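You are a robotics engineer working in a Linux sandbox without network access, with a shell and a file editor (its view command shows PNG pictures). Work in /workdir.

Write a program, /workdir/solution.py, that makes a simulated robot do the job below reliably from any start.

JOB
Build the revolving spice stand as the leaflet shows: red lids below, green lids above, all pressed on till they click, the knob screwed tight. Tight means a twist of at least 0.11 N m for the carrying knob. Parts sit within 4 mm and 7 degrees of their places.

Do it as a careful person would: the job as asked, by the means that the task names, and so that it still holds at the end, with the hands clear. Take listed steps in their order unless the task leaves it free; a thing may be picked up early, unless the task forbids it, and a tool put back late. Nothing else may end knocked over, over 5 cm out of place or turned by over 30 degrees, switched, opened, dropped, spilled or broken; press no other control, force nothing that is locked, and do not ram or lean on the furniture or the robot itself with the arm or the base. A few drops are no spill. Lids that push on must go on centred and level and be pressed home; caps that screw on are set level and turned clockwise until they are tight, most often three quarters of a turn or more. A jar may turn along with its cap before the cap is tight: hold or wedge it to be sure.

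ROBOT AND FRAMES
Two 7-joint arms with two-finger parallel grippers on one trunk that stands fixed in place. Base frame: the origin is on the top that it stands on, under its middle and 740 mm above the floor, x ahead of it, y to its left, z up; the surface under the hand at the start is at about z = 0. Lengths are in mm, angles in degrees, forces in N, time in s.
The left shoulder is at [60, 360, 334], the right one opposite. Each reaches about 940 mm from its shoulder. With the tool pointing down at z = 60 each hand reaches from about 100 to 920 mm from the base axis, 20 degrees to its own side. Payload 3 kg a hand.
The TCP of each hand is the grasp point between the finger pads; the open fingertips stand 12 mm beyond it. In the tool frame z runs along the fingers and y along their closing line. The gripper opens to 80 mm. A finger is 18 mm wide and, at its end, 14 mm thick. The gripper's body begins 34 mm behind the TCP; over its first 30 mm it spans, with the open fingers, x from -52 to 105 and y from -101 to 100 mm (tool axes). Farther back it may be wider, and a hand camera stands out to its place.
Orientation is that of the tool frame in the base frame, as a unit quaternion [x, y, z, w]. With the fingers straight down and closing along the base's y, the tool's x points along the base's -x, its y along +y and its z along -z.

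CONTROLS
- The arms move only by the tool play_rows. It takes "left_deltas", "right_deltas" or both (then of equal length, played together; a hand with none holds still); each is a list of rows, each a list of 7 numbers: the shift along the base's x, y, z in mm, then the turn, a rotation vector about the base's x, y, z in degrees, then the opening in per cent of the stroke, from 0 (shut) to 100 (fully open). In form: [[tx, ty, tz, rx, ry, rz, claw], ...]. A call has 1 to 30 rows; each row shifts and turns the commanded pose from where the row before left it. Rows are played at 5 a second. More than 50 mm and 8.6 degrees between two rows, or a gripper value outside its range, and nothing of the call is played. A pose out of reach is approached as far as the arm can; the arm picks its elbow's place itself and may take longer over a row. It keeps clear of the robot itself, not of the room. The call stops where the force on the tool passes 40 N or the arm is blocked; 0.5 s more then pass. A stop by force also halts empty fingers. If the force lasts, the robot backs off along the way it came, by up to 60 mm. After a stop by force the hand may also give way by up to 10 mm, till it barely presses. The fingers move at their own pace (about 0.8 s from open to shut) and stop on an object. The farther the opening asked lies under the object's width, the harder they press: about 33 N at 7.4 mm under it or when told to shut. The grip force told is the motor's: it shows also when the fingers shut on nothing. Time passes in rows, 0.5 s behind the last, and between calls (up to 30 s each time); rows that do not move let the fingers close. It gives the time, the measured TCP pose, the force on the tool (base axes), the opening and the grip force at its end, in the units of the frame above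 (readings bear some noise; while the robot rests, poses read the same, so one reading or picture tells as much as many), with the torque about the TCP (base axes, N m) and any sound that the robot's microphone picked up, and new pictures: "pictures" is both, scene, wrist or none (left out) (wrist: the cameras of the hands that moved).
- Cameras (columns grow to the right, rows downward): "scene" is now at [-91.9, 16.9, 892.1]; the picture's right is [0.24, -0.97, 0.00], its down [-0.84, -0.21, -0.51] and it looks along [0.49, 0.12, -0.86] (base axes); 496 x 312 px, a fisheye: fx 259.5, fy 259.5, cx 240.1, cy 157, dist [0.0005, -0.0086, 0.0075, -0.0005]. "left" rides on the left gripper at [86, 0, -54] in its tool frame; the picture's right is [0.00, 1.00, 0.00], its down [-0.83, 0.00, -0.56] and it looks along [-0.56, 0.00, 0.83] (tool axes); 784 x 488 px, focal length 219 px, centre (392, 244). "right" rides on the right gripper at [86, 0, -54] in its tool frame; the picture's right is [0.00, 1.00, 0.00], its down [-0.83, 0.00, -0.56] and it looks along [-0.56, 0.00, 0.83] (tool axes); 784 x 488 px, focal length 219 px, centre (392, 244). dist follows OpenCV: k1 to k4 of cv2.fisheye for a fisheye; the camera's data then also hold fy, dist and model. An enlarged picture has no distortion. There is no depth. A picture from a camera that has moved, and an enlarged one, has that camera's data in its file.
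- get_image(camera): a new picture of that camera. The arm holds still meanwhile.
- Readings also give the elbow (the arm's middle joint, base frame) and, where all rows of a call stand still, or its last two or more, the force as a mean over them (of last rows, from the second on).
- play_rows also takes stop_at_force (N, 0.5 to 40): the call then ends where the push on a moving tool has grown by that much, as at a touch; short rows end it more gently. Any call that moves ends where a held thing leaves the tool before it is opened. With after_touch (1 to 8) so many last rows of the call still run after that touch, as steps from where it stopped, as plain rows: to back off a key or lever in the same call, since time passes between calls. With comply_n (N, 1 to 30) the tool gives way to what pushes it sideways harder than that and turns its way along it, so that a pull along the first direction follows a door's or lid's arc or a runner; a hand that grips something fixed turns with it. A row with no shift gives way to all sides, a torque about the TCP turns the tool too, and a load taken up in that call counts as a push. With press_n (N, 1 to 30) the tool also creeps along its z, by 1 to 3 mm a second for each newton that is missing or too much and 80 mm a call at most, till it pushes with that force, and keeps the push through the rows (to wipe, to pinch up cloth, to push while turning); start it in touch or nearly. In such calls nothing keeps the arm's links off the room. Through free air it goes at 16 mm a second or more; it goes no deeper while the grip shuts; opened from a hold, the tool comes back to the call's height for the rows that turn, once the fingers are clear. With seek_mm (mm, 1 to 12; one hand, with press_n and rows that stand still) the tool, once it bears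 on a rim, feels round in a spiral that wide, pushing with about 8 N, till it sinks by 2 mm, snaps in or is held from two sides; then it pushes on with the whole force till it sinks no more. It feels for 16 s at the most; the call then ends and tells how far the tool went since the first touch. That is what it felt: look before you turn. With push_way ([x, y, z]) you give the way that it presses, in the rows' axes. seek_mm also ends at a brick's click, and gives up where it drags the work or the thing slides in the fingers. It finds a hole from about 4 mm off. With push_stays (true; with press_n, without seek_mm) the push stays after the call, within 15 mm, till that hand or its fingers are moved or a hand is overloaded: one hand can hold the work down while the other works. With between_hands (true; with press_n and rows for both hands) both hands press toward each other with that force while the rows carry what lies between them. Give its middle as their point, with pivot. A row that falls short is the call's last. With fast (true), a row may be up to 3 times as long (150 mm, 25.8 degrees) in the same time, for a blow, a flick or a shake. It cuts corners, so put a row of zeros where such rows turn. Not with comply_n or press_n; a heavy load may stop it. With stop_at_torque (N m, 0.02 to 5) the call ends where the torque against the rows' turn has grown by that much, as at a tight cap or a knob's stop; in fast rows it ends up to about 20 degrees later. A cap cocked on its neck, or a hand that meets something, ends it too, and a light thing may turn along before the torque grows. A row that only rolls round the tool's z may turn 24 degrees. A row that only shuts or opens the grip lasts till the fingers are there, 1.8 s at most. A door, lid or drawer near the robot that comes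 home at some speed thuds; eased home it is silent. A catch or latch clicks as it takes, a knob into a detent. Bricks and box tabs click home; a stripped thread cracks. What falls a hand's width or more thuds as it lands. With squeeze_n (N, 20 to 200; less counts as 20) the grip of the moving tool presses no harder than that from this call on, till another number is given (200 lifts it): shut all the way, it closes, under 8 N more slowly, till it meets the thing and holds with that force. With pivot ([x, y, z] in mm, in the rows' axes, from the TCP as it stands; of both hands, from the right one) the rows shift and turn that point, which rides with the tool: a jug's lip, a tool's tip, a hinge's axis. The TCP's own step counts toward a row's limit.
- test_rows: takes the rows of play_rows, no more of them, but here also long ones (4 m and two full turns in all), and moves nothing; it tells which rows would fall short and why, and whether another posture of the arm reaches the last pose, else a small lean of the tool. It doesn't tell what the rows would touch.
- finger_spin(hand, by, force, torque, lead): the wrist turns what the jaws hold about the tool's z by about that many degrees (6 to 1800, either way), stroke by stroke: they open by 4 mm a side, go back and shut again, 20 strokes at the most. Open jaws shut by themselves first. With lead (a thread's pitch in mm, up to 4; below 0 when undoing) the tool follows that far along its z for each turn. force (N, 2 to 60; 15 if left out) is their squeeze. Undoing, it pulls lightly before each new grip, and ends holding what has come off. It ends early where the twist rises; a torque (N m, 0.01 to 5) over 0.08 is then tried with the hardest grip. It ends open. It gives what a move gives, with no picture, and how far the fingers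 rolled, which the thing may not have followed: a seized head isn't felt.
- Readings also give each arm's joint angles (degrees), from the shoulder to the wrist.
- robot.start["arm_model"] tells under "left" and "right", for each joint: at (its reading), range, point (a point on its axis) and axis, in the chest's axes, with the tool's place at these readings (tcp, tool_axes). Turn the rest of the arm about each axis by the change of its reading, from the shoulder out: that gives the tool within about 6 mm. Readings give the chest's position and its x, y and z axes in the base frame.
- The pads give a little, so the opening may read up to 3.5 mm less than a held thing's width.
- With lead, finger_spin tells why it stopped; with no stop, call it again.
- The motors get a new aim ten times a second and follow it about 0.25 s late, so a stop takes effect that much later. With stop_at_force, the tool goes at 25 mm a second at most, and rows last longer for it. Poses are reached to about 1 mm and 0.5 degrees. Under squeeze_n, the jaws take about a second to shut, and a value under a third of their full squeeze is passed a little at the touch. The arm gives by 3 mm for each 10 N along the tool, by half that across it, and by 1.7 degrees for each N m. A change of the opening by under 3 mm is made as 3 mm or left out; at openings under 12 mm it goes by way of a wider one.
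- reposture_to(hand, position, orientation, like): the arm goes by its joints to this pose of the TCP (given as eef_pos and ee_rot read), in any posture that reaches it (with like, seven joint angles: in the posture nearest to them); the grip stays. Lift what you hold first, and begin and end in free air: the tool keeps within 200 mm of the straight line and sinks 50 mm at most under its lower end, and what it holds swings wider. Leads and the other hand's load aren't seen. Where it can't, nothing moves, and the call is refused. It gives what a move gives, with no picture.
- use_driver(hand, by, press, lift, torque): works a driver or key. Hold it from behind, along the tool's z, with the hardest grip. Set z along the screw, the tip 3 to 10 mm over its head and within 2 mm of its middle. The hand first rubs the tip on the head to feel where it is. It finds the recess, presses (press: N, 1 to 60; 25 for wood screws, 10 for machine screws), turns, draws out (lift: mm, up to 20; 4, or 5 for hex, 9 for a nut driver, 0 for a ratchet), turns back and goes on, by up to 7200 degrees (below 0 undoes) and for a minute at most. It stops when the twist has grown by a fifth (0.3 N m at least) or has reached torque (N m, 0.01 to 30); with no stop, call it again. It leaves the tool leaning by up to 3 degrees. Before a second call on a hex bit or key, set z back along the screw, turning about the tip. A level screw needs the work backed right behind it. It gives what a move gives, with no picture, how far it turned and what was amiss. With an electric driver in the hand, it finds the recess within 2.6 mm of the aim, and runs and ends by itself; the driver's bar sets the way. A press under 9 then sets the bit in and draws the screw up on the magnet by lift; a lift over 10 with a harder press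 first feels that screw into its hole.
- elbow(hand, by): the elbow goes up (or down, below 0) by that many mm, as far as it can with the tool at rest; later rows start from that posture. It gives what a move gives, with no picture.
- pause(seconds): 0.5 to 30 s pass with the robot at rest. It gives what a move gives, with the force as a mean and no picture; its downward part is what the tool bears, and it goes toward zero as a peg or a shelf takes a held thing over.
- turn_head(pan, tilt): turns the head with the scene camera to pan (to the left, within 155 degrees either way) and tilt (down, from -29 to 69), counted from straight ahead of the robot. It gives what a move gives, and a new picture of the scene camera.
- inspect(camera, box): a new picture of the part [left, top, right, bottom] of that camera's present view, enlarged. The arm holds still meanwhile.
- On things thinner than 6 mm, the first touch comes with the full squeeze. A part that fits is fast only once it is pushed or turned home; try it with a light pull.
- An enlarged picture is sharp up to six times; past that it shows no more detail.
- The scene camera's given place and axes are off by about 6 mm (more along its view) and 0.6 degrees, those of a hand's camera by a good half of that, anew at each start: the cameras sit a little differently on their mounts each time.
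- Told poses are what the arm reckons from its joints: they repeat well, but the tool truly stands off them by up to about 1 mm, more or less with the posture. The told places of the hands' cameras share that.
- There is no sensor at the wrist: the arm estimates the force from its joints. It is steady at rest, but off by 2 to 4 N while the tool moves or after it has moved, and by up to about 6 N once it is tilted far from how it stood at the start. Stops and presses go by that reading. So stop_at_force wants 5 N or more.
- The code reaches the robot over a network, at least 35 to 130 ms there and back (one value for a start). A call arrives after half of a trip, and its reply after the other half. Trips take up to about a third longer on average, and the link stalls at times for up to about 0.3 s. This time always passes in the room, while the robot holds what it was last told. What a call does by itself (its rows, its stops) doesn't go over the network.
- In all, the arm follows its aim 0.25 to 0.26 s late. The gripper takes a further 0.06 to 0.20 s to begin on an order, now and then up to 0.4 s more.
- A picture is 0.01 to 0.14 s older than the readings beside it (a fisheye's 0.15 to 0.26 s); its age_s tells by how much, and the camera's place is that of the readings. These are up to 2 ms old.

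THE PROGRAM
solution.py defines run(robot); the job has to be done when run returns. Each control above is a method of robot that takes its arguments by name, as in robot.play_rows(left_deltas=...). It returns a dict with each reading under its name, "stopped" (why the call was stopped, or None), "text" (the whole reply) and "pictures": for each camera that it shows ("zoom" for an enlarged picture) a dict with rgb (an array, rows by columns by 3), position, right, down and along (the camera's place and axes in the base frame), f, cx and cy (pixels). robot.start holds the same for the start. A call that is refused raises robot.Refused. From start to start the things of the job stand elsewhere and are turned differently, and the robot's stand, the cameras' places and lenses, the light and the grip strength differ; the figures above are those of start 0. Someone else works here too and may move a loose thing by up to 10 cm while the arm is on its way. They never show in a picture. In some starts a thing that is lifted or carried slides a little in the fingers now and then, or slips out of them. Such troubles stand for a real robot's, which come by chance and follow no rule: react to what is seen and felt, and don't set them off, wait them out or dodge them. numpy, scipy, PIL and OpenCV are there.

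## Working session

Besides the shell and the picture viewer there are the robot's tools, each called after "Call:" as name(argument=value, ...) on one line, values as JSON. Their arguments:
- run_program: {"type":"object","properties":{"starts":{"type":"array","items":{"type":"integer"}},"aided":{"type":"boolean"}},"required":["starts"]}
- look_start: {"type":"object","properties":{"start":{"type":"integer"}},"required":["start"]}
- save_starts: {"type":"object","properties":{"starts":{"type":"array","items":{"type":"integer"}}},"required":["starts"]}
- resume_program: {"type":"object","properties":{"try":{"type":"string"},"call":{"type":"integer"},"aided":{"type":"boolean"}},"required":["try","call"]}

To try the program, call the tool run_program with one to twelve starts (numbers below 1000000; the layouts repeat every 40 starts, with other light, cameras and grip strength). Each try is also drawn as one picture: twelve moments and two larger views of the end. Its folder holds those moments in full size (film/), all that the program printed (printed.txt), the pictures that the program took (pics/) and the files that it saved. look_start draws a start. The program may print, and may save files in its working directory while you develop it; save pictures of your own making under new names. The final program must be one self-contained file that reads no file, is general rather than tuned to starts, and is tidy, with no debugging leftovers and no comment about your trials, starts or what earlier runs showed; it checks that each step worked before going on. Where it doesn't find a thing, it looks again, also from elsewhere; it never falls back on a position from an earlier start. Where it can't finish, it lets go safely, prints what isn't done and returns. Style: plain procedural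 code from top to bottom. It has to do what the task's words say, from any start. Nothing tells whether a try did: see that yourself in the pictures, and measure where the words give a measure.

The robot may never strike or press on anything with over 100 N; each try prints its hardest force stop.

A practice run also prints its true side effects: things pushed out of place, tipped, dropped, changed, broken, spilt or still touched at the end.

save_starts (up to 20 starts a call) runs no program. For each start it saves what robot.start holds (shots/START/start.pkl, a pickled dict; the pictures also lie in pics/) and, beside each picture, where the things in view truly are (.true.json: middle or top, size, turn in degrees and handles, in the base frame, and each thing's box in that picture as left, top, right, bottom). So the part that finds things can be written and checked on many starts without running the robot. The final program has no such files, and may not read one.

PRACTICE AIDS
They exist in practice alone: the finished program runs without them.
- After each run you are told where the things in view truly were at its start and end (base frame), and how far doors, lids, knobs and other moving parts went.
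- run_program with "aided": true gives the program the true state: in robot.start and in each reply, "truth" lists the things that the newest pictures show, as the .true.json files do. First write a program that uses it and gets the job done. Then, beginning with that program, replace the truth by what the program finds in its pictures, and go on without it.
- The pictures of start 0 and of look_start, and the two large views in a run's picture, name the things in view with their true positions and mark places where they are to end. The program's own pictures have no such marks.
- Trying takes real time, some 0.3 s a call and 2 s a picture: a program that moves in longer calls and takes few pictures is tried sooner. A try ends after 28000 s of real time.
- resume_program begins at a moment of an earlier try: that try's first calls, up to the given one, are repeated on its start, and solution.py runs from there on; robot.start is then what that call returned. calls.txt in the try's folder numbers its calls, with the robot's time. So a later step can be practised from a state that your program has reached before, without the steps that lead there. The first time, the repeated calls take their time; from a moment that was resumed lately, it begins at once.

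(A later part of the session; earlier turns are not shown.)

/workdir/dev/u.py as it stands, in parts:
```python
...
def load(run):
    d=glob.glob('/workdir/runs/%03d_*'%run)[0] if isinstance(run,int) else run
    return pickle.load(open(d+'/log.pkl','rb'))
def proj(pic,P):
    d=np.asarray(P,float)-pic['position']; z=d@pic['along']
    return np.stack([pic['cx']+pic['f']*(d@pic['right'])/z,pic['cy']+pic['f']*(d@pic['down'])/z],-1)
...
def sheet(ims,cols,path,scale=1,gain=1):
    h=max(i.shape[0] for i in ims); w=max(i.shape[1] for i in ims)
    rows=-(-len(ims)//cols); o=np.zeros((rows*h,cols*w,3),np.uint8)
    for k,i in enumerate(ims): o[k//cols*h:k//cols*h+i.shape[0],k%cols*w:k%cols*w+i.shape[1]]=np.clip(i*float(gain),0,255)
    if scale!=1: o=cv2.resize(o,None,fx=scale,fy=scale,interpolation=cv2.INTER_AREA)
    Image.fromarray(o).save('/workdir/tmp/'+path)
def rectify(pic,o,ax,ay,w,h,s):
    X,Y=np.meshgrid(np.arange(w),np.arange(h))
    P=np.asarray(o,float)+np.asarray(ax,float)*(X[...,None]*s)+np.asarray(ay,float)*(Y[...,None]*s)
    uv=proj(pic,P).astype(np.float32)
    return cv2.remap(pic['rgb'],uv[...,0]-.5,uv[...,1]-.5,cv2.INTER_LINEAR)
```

Call:
run_program(starts=[1], aided=true)

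```text
start 1: the program ran to its end; ended at 65 s after 48 calls; force stops 0; side effects: none; picture: runs/005_start1/film.png
truly, at the start (base frame, mm): spice stand foot middle [383.0, -38.0, 81.0], turned -88.0 degrees; jar carousel middle [466.0, 173.0, 15.0], turned -163.0 degrees; spice jar middle [455.0, 478.0, 34.0], turned -141.0 degrees; spice jar middle [487.0, 375.0, 34.0], turned 30.0 degrees; spice jar middle [219.0, 269.0, 34.0], turned -89.0 degrees; spice jar middle [190.0, 342.0, 34.0], turned -80.0 degrees; jar carousel middle [490.0, -215.0, 15.0], turned -90.0 degrees; spice jar middle [380.0, -352.0, 34.0], turned 7.0 degrees; spice jar middle [356.0, -163.0, 34.0], turned 64.0 degrees; spice jar middle [595.0, -357.0, 34.0], turned 48.0 degrees; spacer tube middle [502.0, -22.0, 35.0], turned -154.0 degrees; jar lid middle [323.0, -254.0, 9.0], turned -174.0 degrees; jar lid middle [607.0, -59.0, 9.0], turned -162.0 degrees; jar lid middle [354.0, 371.0, 9.0], turned 11.0 degrees; jar lid middle [286.0, 134.0, 9.0], turned -146.0 degrees; jar lid middle [305.0, -437.0, 9.0], turned -73.0 degrees
truly, at the end (base frame, mm): spice stand foot middle [297.0, 5.0, 81.0], turned -89.0 degrees; jar carousel middle [466.0, 173.0, 15.0], turned -163.0 degrees; spice jar middle [455.0, 478.0, 34.0], turned -141.0 degrees; spice jar middle [487.0, 375.0, 34.0], turned 30.0 degrees; spice jar middle [219.0, 269.0, 34.0], turned -89.0 degrees; spice jar middle [190.0, 342.0, 34.0], turned -80.0 degrees; jar carousel middle [490.0, -215.0, 15.0], turned -90.0 degrees; spice jar middle [179.0, -393.0, 34.0], turned 56.0 degrees; spice jar middle [380.0, -352.0, 34.0], turned 7.0 degrees; spice jar middle [356.0, -163.0, 34.0], turned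 64.0 degrees; spice jar middle [595.0, -357.0, 34.0], turned 48.0 degrees; spacer tube middle [502.0, -22.0, 35.0], turned -154.0 degrees; jar lid middle [323.0, -254.0, 9.0], turned -174.0 degrees; jar lid middle [607.0, -59.0, 9.0], turned -162.0 degrees; jar lid middle [354.0, 371.0, 9.0], turned 11.0 degrees; jar lid middle [286.0, 134.0, 9.0], turned -146.0 degrees
eft [466 173  90] err [ 0.7 -0.1  0.2] 0.5 F [0.0, 1.1, -0.7] J [-74.8, -48.5, 106.5, 140.9, 70.8, 50.1, -22.2] 
move left [466 173  90] err [-0.5 -0.7 -0.1] 0.34 F [0.0, -1.0, -0.2] J [-71.5, -57.0, 103.5, 140.7, 76.8, 56.9, 66.0] 
move left [466 173 220] err [-0.9  1.4 -0.1] 0.49 F [-0.3, -0.5, -0.8] J [-56.4, -42.6, 79.9, 142.1, 50.8, 59.1, -12.2] 
move left [383 -38 220] err [ 0.6 -0.3 -0.3] 0.5 F [-0.6, 0.4, -0.8] J [-46.6, -29.4, 95.2, 130.7, 37.2, 52.9, -65.3] 
move left [383 -38 220] err [-0.5 -0.1 -0.4] 0.47 F [-0.2, 0.3, -1.6] J [-45.6, -48.5, 90.1, 128.8, 55.2, 65.2, 13.7] 
move left [323 -38 190] err [ 0.4 -0.7  0.8] 0.35 F [2.4, -1.0, -1.1] J [-24.5, -52.9, 93.5, 144.9, 56.3, 35.4, 26.3] 
move left [323 100 240] err [-1.4  0.3 -0.9] 0.28 F [-0.7, 0.2, -1.1] J [-14.8, -45.3, 61.1, 155.0, 45.8, 60.3, 10.4] 
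move left [354 371 200] err [0.5 0.6 0.5] 0.28 F [0.0, 0.3, -0.2] J [-33.8, -40.3, 39.4, 171.0, 33.8, 47.8, -26.1] 
move left [354 371  70] err [ 0.6 -1.1  0.6] 0.62 F [-0.2, 1.1, -0.3] J [-61.0, -0.1, 58.5, 173.5, -2.6, 6.7, 0.5] 
move left [354 371  70] err [-0.7  0.  -0.8] 0.73 F [0.3, -1.4, -1.1] J [-71.0, 1.0, 64.7, 173.7, -14.7, 5.7, 98.2] 
move left [354 371 150] err [ 0.1 -0.2 -0.8] 0.36 F [-1.0, -0.5, -0.9] J [-133.2, 38.5, 115.8, 170.8, -55.1, 43.3, 34.4] 
move left [487 375 110] err [ 0.5 -0.5  0.8] 0.32 F [-0.3, -0.1, -1.3] J [-79.4, 22.8, 70.4, 148.4, -44.7, 31.3, 29.8] 
move left [487 375 110] err [-0.8  0.6 -0.6] 0.38 F [0.4, -0.7, -0.5] J [-65.3, 12.8, 58.4, 150.5, -26.7, 24.8, 86.8] 
move left [420 375  90] err [ 0.5 -0.2  0.8] 0.13 F [0.4, -1.4, -1.5] J [-92.3, 24.9, 71.9, 157.3, -143.5, 16.9, 114.2] 
move left [420 375 250] err [  0.1  -0.1 -76.4] 14.36 F [0.9, -0.5, -0.8] J [-102.2, -22.6, 84.6, 146.7, -125.4, -32.7, 118.5] 
move right [ 510 -375  110] err [ 0.7 -0.1  0.5] 0.11 F [0.5, 1.2, 0.1] J [-2.0, 8.8, 0.1, 146.9, 0.0, 24.3, -2.0] 
move right [ 510 -375  110] err [-0.4 -0.2 -0.2] 0.28 F [-0.6, -1.7, 0.5] J [5.5, 8.8, -7.0, 147.1, 2.5, 24.1, 56.6] 
move right [ 510 -375  110] err [-0.5  0.  -0.1] 0.48 F [-1.0, -2.1, 1.1] J [-12.9, 8.9, 10.4, 147.1, -4.4, 24.3, -89.1] 
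move right [ 502 -200  250] err [ 0.   0.6 -0.1] 0.16 F [-0.8, -3.3, 1.1] J [-1.4, -7.4, 21.3, 139.8, 3.6, 47.0, -72.7] 
move right [502 -22 250] err [ 0.6  0.  -0.1] 0.3 F [0.4, -2.2, 0.7] J [8.2, 8.0, 29.8, 122.6, -5.4, 50.5, -48.7] 
move right [520 -22 130] err [-0.8  0.3 -0.5] 0.26 F [0.0, -1.4, 1.3] J [11.3, 23.3, 25.0, 122.6, -15.7, 37.2, -42.9]
```

```bash
cd /workdir; python3 -c "
import sys; sys.path.insert(0,'dev')
from u import *
L=load(5)
print([(i,e['tag']) for i,e in enumerate(L)])
sheet([L[i]['pic']['rgb'][::-1,::-1] for i in (4,10,11,12,16,17)],2,'a.png',gain=1.6)
"
```

```text
[(0, 'car'), (1, 'car'), (2, 'car'), (3, 'car'), (4, 'car'), (5, 'car'), (6, 'foot'), (7, 'tip'), (8, 'foot'), (9, 'tip'), (10, 'tip'), (11, 'foot'), (12, 'lid'), (13, 'lid'), (14, 'jar'), (15, 'jar'), (16, 'jar'), (17, 'knob'), (18, 'knob'), (19, 'knob'), (20, 'spacer'), (21, 'spacer')]
```

View /workdir/tmp/a.png

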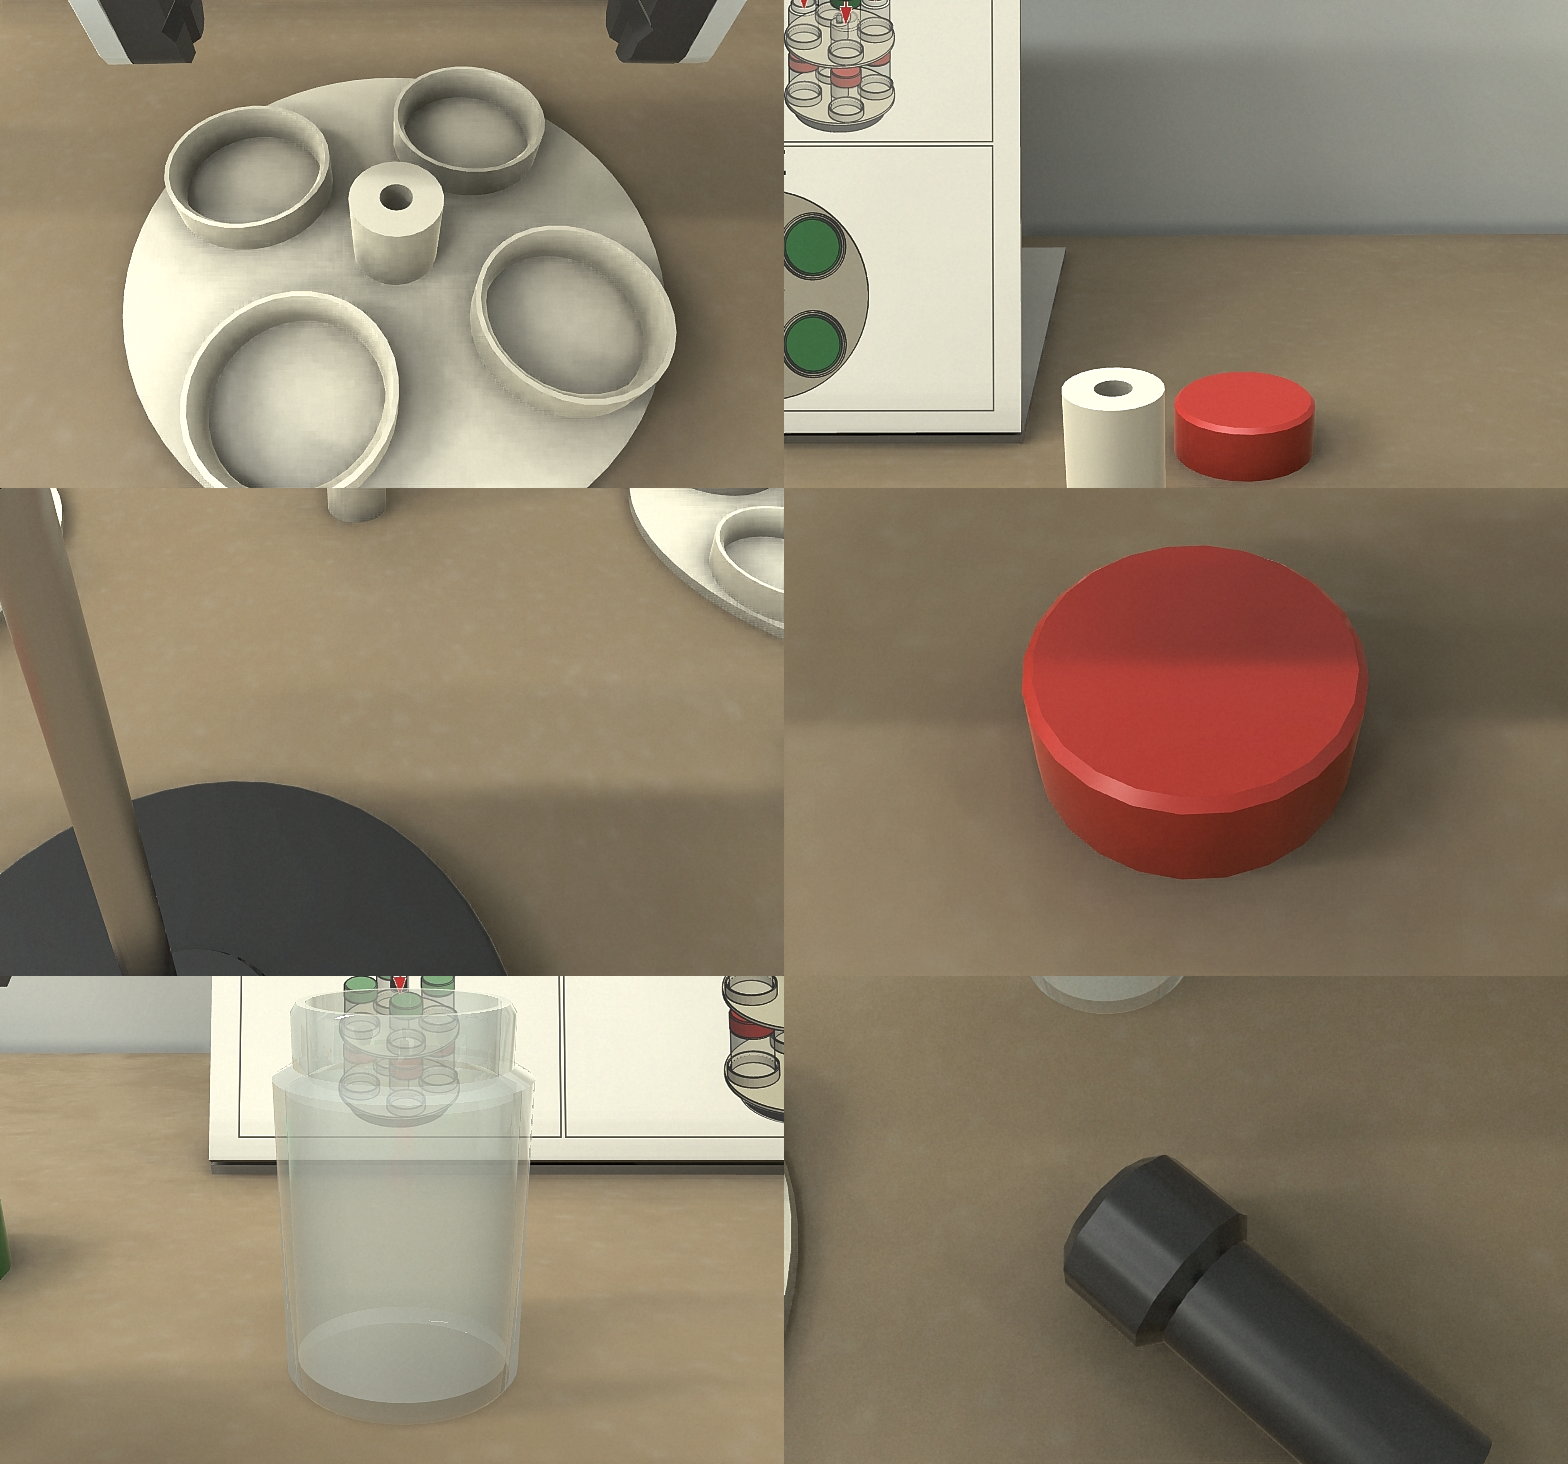

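```bash
cd /workdir; head -8 runs/005_start1/printed.txt; head -2 runs/004_start1/printed.txt; cat runs/005_start1/calls.txt | head -20 | tr '\n' ';'; python3 -c "
import sys; sys.path.insert(0,'dev')
from u import *
L=load(5)
ims=[L[i]['pic']['rgb'][::-1,::-1] for i in (0,1,2,6,8,21)]
sheet(ims,3,'a.png',gain=1.6,scale=.6)
"
```

```text
move right [ 520 -370  300] err [-0.3  0.3 -0.3] 0.11 F [1.2, -1.6, -1.0] J [-1.7, -12.8, 0.4, 138.0, 0.1, 54.8, -1.3] 
move left [466 173 200] err [-0.6  0.   0.2] 0.16 F [0.4, 0.0, 0.3] J [23.0, -5.0, 1.8, 146.5, 0.2, 38.4, 24.6] 
move left [466 173 200] err [ 1.4 -0.4 -0.3] 0.24 F [-1.0, -1.2, -0.8] J [17.8, -4.8, 7.0, 146.3, 1.1, 38.2, 114.0] 
move left [466 173 200] err [ 0.6 -0.2 -0.1] 129.73 F [-0.8, -0.9, -0.2] J [-63.0, -64.2, 83.3, 140.1, 68.3, 74.8, 118.6] 
move left [466 173  90] err [ 6.000e-01 -1.000e-01  1.099e+02] 129.77 F [-0.9, -0.9, -0.2] J [-63.0, -64.1, 83.3, 140.1, 68.2, 74.7, 118.6] 
move left [466 173  90] err [ 0.7 -0.1  0.2] 0.5 F [0.0, 1.1, -0.7] J [-74.8, -48.5, 106.5, 140.9, 70.8, 50.1, -22.2] 
move left [466 173  90] err [-0.5 -0.7 -0.1] 0.34 F [0.0, -1.0, -0.2] J [-71.5, -57.0, 103.5, 140.7, 76.8, 56.9, 66.0] 
move left [466 173 220] err [-0.9  1.4 -0.1] 0.49 F [-0.3, -0.5, -0.8] J [-56.4, -42.6, 79.9, 142.1, 50.8, 59.1, -12.2] 
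move left [480 330 330] err [ 0.2 -0.9  0.2] 0.0 F [-0.7, 0.5, -0.4] J [13.4, -22.0, -8.6, 141.8, -3.8, 60.0, 7.3] 
move right [ 480 -150  330] err [-0.2  0.9  0. ] 0.16 F [0.0, -1.2, 0.0] J [12.8, -13.4, 13.3, 133.5, 3.5, 59.6, 23.9] 
1 1.8 s play_rows;2 4.0 s play_rows;3 4.1 s inspect;4 7.1 s play_rows;5 7.2 s inspect;6 9.9 s play_rows;7 10.1 s inspect;8 10.9 s play_rows;9 11.0 s inspect;10 15.3 s play_rows;11 15.4 s inspect;12 18.5 s play_rows;13 18.6 s inspect;14 21.7 s play_rows;15 24.7 s play_rows;16 24.8 s inspect;17 25.0 s inspect;18 28.0 s play_rows;19 28.2 s inspect;20 28.3 s inspect;
```

View /workdir/tmp/a.png

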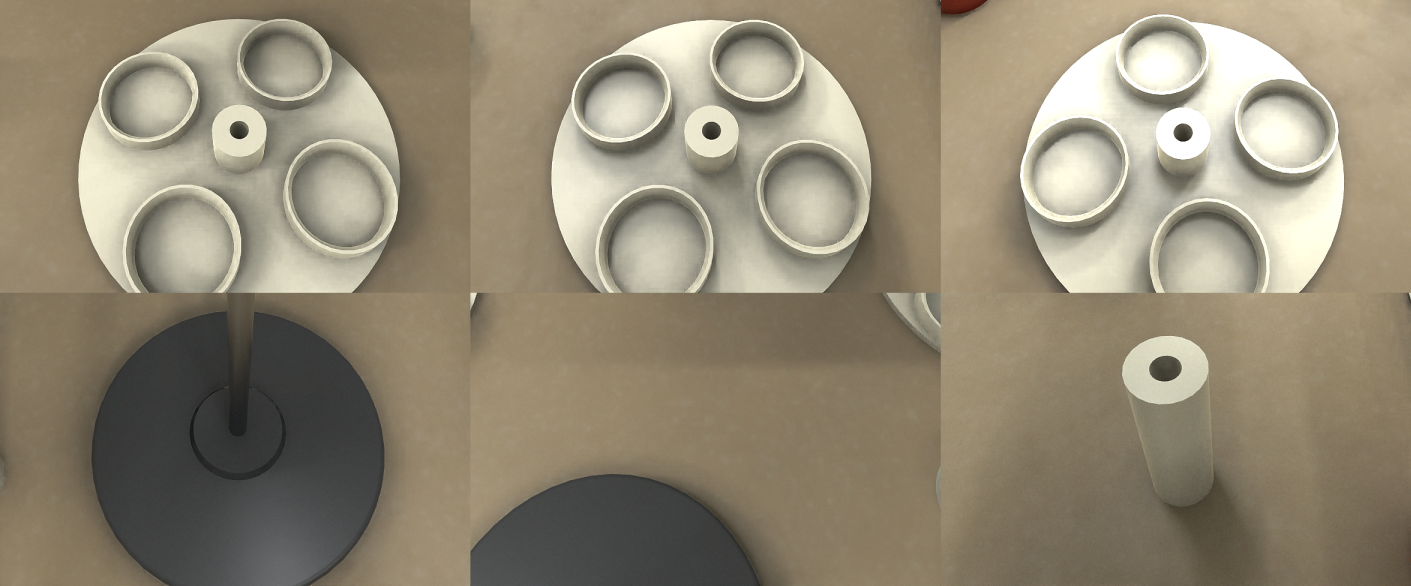

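View /workdir/runs/005_start1/film.png

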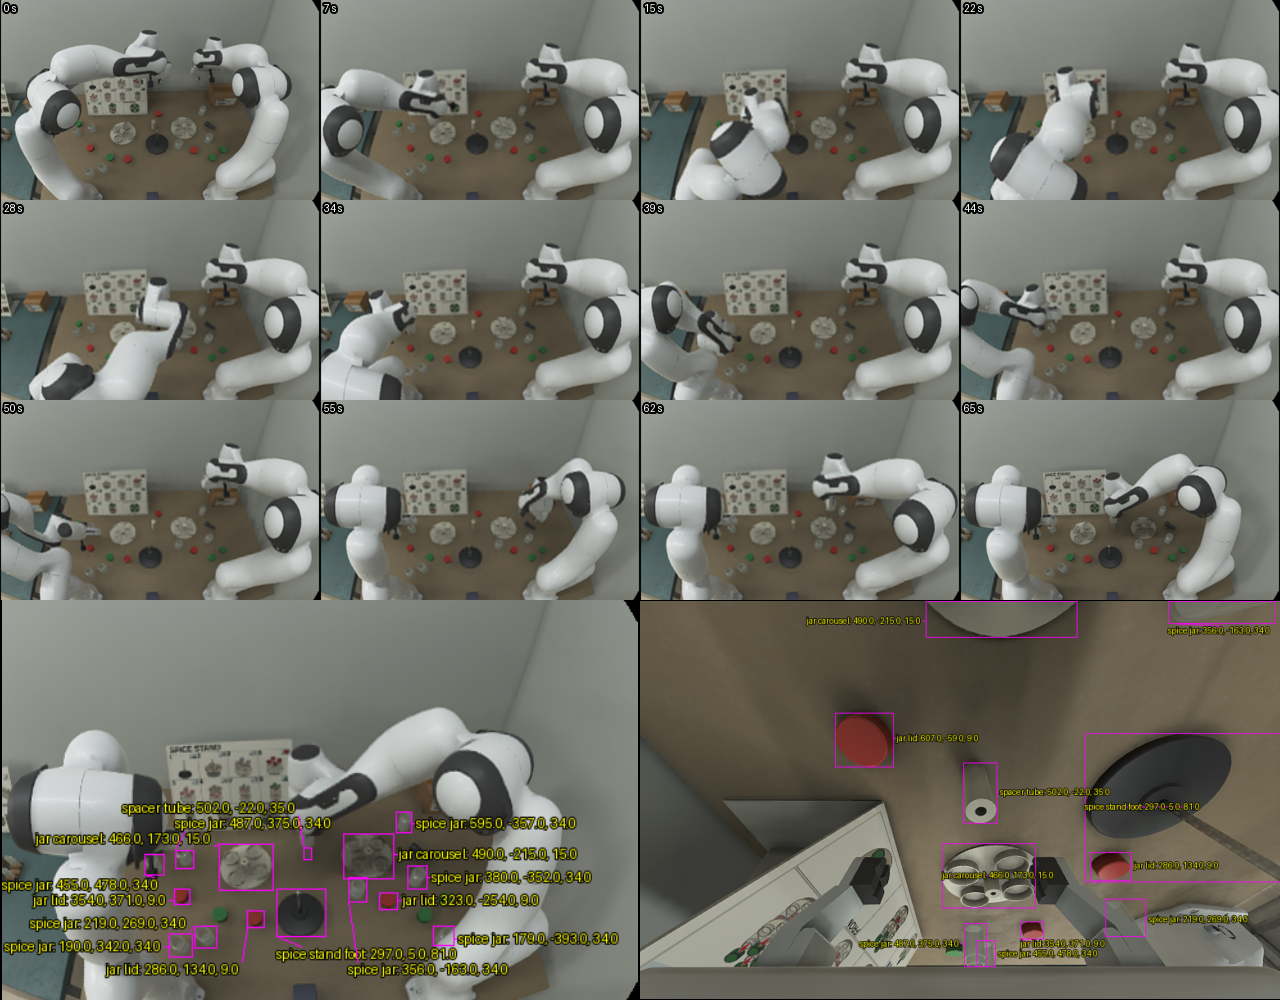

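```bash
cd /workdir; python3 -c "
import json,glob,numpy as np,cv2
im=np.full((800,1500,3),255,np.uint8)
def px(x,y): return (int(750-y),int(750-x))
hard=[]
for s in range(20):
    T={}
    for f in glob.glob('shots/%d/pics/*.true.json'%s):
        for t in json.load(open(f))['things']: T[tuple(t['centre'])]=t
    for c,t in T.items():
        col={'spice jar':(200,100,0),'jar lid':(0,0,255),'spacer tube':(0,160,0),'jar carousel':(150,150,150),'spice stand foot':(0,0,0)}.get(t['name'],(255,0,255))
        cv2.circle(im,px(c[0],c[1]),6,col,-1)
        dl,dr=np.hypot(c[0]-60,c[1]-360),np.hypot(c[0]-60,c[1]+360)
        if not(310<dl<790 or 310<dr<790): hard.append((s,t['name'],c[:2],int(dl),int(dr)))
    print(s,len(T),end='; ')
    C=np.array([c for c in T]); r=np.array([t['size'][0]/2 for t in T.values()])
    D=np.linalg.norm(C[:,None,:2]-C[None,:,:2],axis=2)-r[:,None]-r[None]+np.eye(len(C))*999
    print('min gap',D.min().round())
for y in(360,-360):
    for r in (300,790): cv2.circle(im,px(60,y),r,(0,0,0),1)
    cv2.circle(im,px(60,y),60,(0,0,0),2)
cv2.imwrite('tmp/a.png',cv2.resize(im,None,fx=.7,fy=.7,interpolation=cv2.INTER_AREA))
for h in hard: print(h)
"
```

```text
0 16; min gap 31.0
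1 16; min gap 35.0
2 16; min gap 43.0
3 16; min gap 28.0
4 16; min gap 33.0
5 16; min gap 31.0
6 16; min gap 36.0
7 16; min gap 37.0
8 16; min gap 31.0
9 16; min gap 27.0
10 16; min gap 32.0
11 16; min gap 37.0
12 16; min gap 45.0
13 16; min gap 34.0
14 16; min gap 24.0
15 16; min gap 34.0
16 16; min gap 26.0
17 16; min gap 39.0
18 16; min gap 31.0
19 16; min gap 36.0
(0, 'jar lid', (237.0, 455.0), 200, 833)
(1, 'jar lid', (305.0, -437.0), 833, 256)
(2, 'spice jar', (222.0, 469.0), 195, 844)
(2, 'spice jar', (333.0, -414.0), 820, 278)
(4, 'spice jar', (298.0, 545.0), 301, 935)
(5, 'spice jar', (361.0, -387.0), 805, 302)
(5, 'jar lid', (348.0, -462.0), 870, 305)
(8, 'spice jar', (272.0, 529.0), 271, 913)
(11, 'spice jar', (337.0, 418.0), 283, 825)
(11, 'spice jar', (268.0, -509.0), 893, 255)
(13, 'spice jar', (305.0, -465.0), 860, 266)
(16, 'spice jar', (320.0, 521.0), 305, 918)
(16, 'spice jar', (210.0, 426.0), 163, 800)
(16, 'spice jar', (309.0, -429.0), 827, 258)
(17, 'spice jar', (277.0, -458.0), 846, 238)
(17, 'jar lid', (328.0, 473.0), 290, 875)
(18, 'spice jar', (353.0, -417.0), 830, 298)
(19, 'spice jar', (331.0, 422.0), 278, 827)
```

View /workdir/tmp/a.png

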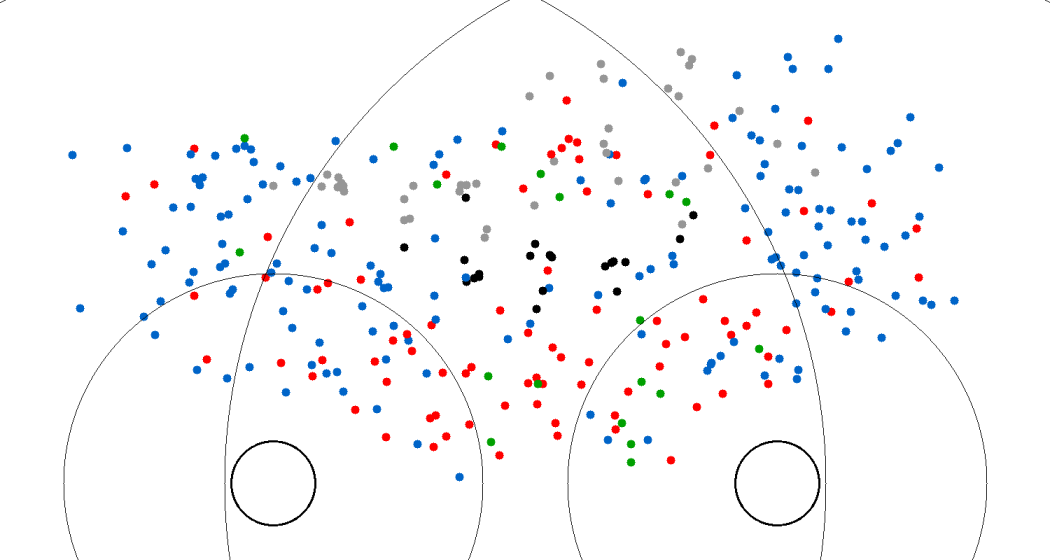

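```bash
cd /workdir; cat > dev/fitdim.py <<'E'
import sys; sys.path.insert(0,'/workdir/dev')
from u import *
from scipy.optimize import least_squares
from scipy.spatial.transform import Rotation as Rot
from scipy.ndimage import map_coordinates, gaussian_filter
def corr(pic,c):
    A=np.stack([pic['right'],pic['down'],pic['along']],1)
    B=A@Rot.from_rotvec(c[3:],degrees=True).as_matrix()
    return {**pic,'position':pic['position']+A@c[:3],'right':B[:,0],'down':B[:,1],'along':B[:,2]}
def circ(c,r,z,n=90):
    a=np.linspace(0,2*np.pi,n,endpoint=False); u=np.stack([np.cos(a),np.sin(a),0*a],1); t=np.stack([-np.sin(a),np.cos(a),0*a],1)
    return np.array([c[0],c[1],z])+r*u,t
def trace(pic,P,T,reach,sign=None):
    uv=proj(pic,P); t=proj(pic,P+.1*T)-uv; t/=np.linalg.norm(t,axis=1)[:,None]; n=np.stack([-t[:,1],t[:,0]],1)
    if 'g' not in pic: pic['g']=gaussian_filter(pic['rgb'].astype(float),(1,1,0))
    s=np.arange(-reach-1,reach+1.01,.5)
    X=uv[:,None]+n[:,None]*s[None,:,None]-.5
    I=np.stack([map_coordinates(pic['g'][...,k],[X[...,1],X[...,0]],order=1,cval=np.nan) for k in range(3)],-1)
    D=I[:,2:]-I[:,:-2]
    G=np.linalg.norm(D,axis=2) if sign is None else np.maximum(0,D.sum(2)*sign[:,None])/1.7
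    ok=~np.isnan(G).any(1); G=np.nan_to_num(G); s=s[1:-1]
    k=(G*np.exp(-.5*(s/reach)**2))[:,1:-1].argmax(1)+1; i=np.arange(len(P))
    a,b,c=G[i,k-1],G[i,k],G[i,k+1]; ok&=(b>=a)&(b>=c)&(b>3)
    off=s[k]+.5*np.clip(.5*(a-c)/np.minimum(a-2*b+c,-1e-6),-1,1)
    return uv+n*off[:,None],n,ok
def solve(pics,model,x,reaches,free=None,prior=None):
    x=np.array(x,float); free=np.arange(len(x)) if free is None else np.array(free)
    for reach in reaches:
        obs=[]
        for i,p in enumerate(pics):
            q,P,T,sg=model(x,p,i); obs.append(trace(q,P,T,reach,sg)); p['g']=q['g']
        def res(y):
            z=x.copy(); z[free]=y; out=[]
            for i,(p,(e,n,ok)) in enumerate(zip(pics,obs)):
                q,P,T,_=model(z,p,i); out.append(((proj(q,P)-e)*n).sum(1)[ok])
            if prior is not None: out.append(prior(z))
            return np.concatenate(out)
        r=least_squares(res,x[free],loss='cauchy',f_scale=max(.5,reach/5),x_scale=1); x[free]=r.x
        print(reach,np.round(x,2),'med',np.median(abs(r.fun)).round(2))
    return x
def draw(q,P,gain=1.5):
    im=np.clip(q['rgb']*gain,0,255).astype(np.uint8).copy()
    for u,v in proj(q,P):
        if abs(u)<3000 and abs(v)<3000: cv2.circle(im,(int((u-.5)*16),int((v-.5)*16)),14,(255,0,255),-1,cv2.LINE_AA,4)
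    return im
def cat(L): return np.concatenate([l[0] for l in L]),np.concatenate([l[1] for l in L])
E
cat > dev/f1.py <<'E'
from fitdim import *
np.set_printoptions(linewidth=200,suppress=True)
L=load(5); pics=[L[i]['pic'] for i in range(6)]
def model(x,p,i):
    c=x[6:8]; ang,Rp,zp,rh,zh,ro,Rc,co,ci,zc=x[8:18]
    cups=[c+Rc*np.array([np.cos(np.radians(ang+90*k)),np.sin(np.radians(ang+90*k))]) for k in range(4)]
    C=[circ(c,Rp,zp,200),circ(c,rh,zh,60),circ(c,ro,zh,40)]+[circ(k,co,zc,50) for k in cups]+[circ(k,ci,zc,50) for k in cups]
    sg=np.concatenate([np.full(len(a[0]),s) for a,s in zip(C,[1,1,-1]+[1]*4+[-1]*4)])
    return (corr(p,x[:6]),*cat(C),-sg)
x=[0,0,0,0,0,0,466,173,-163+45,82,4,12,30,4.5,52,26.5,25,16]
x=solve(pics,model,x,[20,15],free=range(9))
x=solve(pics,model,x,[10,6,4,3,2],free=[i for i in range(18) if i not in(12,)])
np.save('/workdir/tmp/cal5.npy',x)
sheet([draw(*model(x,pics[i],i)[:2]) for i in(0,4)],2,'a.png')
E
cd dev; python3 f1.py
```

```text
20 [  23.56    1.99   13.03    0.67   -8.5    12.63  467.56  173.21 -133.27   82.      4.     12.     30.      4.5    52.     26.5    25.     16.  ] med 2.75
15 [  42.03    9.04   19.1     0.69  -16.58   24.93  467.98  173.08 -147.94   82.      4.     12.     30.      4.5    52.     26.5    25.     16.  ] med 2.14
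10 [  22.27   -0.6     7.81   -0.15   -7.48   11.2   467.72  173.4  -131.51   85.33    4.28   13.5    30.      4.68   53.92   27.23   25.56   16.17] med 0.32
6 [  21.02   -0.97    7.59   -0.18   -7.     10.53  467.7   173.38 -130.69   86.86    0.44   12.95   30.      4.5    53.93   26.12   24.62   16.1 ] med 0.22
4 [  20.88   -1.02    7.58   -0.18   -6.94   10.45  467.69  173.37 -130.59   86.32    0.63   12.94   30.      4.49   53.91   26.1    24.62   16.1 ] med 0.22
3 [  21.06   -0.94    7.73   -0.17   -7.02   10.56  467.69  173.36 -130.73   86.17    0.69   12.93   30.      4.49   53.89   26.1    24.63   16.07] med 0.19
2 [  20.97   -0.93    7.81   -0.15   -6.99   10.51  467.68  173.35 -130.67   86.33    0.54   12.93   30.      4.49   53.87   26.09   24.63   16.04] med 0.16
```

View /workdir/tmp/a.png

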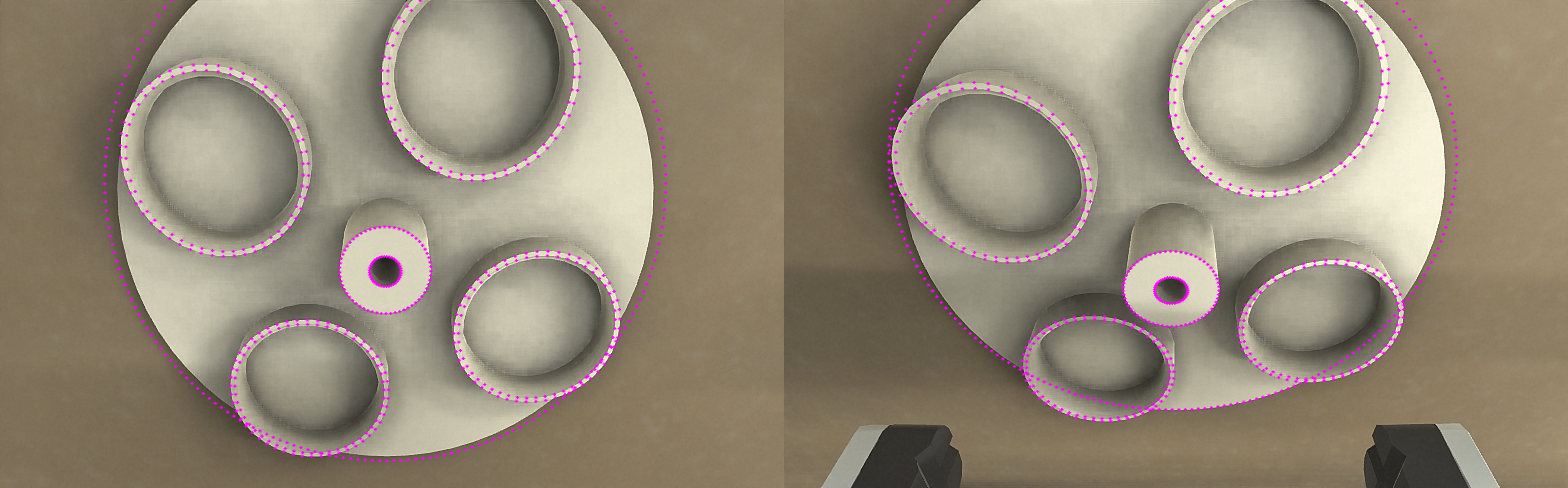

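```bash
cd /workdir/dev; sed -i 's/^x=\[0,0.*/x=[0,0,0,0,0,0,467,173,-118,82,4,13,30,4.5,54,26.1,24.6,16]\npr=lambda z: np.r_[z[:3]*.3,z[3:6]*3,np.full(50,1.)*(z[5]*.56*0+ (z[5]*.827-z[4]*.562))]/; s/\[20,15\],free=range(9)/[25,20,15,10,6],free=range(9),prior=pr/; s/\[10,6,4,3,2\],free=\[i for i in range(18) if i not in(12,)\]/[4,3,2],free=range(18),prior=pr/' f1.py; python3 f1.py
python3 -c "
from fitdim import *
L=load(5); x=np.load('/workdir/tmp/cal5.npy')
def grid(pic,c,w=60,h=80,s=.12,z0=-5):
    d=np.array([c[0],c[1],0])-pic['position']; d[2]=0; d/=np.linalg.norm(d); ax=np.array([d[1],-d[0],0])
    W,H=int(w/s),int(h/s)
    im=rectify(pic,np.array([c[0],c[1],z0+h])-ax*w/2,ax,[0,0,-1],W,H,s); im=np.clip(im*1.6,0,255).astype(np.uint8)
    for a in range(-int(w/2)//5*5,int(w/2),5):
        u=int((a+w/2)/s); cv2.line(im,(u,0),(u,H),(0,0,255),1); cv2.putText(im,str(a),(u-8,H-4),0,.35,(255,255,255))
    for z in range(int(z0),int(z0+h),5):
        v=int((z0+h-z)/s); cv2.line(im,(0,v),(W,v),(0,0,255),1); cv2.putText(im,str(z),(0,v),0,.35,(255,255,255))
    return im
sheet([grid(corr(L[16]['pic'],x[:6]),(487,375)),grid(corr(L[12]['pic'],x[:6]),(354,371),z0=-25),grid(corr(L[7]['pic'],x[:6]),(383,-38),w=30,h=40,s=.06,z0=130)],3,'b.png')
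"
```

```text
25 [   3.22   -3.42    5.6    -0.26   -0.25    0.65  467.41  173.67 -118.71   82.      4.     13.     30.      4.5    54.     26.1    24.6    16.  ] med 0.77
20 [   3.09   -3.18    5.97   -0.18   -0.17    0.47  467.42  173.64 -118.51   82.      4.     13.     30.      4.5    54.     26.1    24.6    16.  ] med 0.38
15 [   3.1    -3.21    5.95   -0.19   -0.16    0.45  467.42  173.62 -118.51   82.      4.     13.     30.      4.5    54.     26.1    24.6    16.  ] med 0.36
10 [   3.06   -3.25    5.92   -0.2    -0.14    0.43  467.43  173.6  -118.47   82.      4.     13.     30.      4.5    54.     26.1    24.6    16.  ] med 0.35
6 [   2.85   -3.25    5.91   -0.2    -0.06    0.31  467.43  173.59 -118.34   82.      4.     13.     30.      4.5    54.     26.1    24.6    16.  ] med 0.33
4 [   2.7    -2.59    5.07   -0.2    -0.      0.23  467.43  173.59 -118.24   81.85    5.36   12.96   31.08    4.5    53.96   26.13   24.63   17.19] med 0.25
3 [   2.58   -3.04    5.83   -0.18    0.04    0.16  467.43  173.58 -118.16   81.84    4.48   12.95   30.22    4.5    53.95   26.12   24.65   16.3 ] med 0.22
2 [   2.52   -3.73    6.89   -0.17    0.07    0.12  467.42  173.58 -118.1    81.83    3.23   12.95   28.99    4.5    53.94   26.12   24.66   15.04] med 0.17
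```

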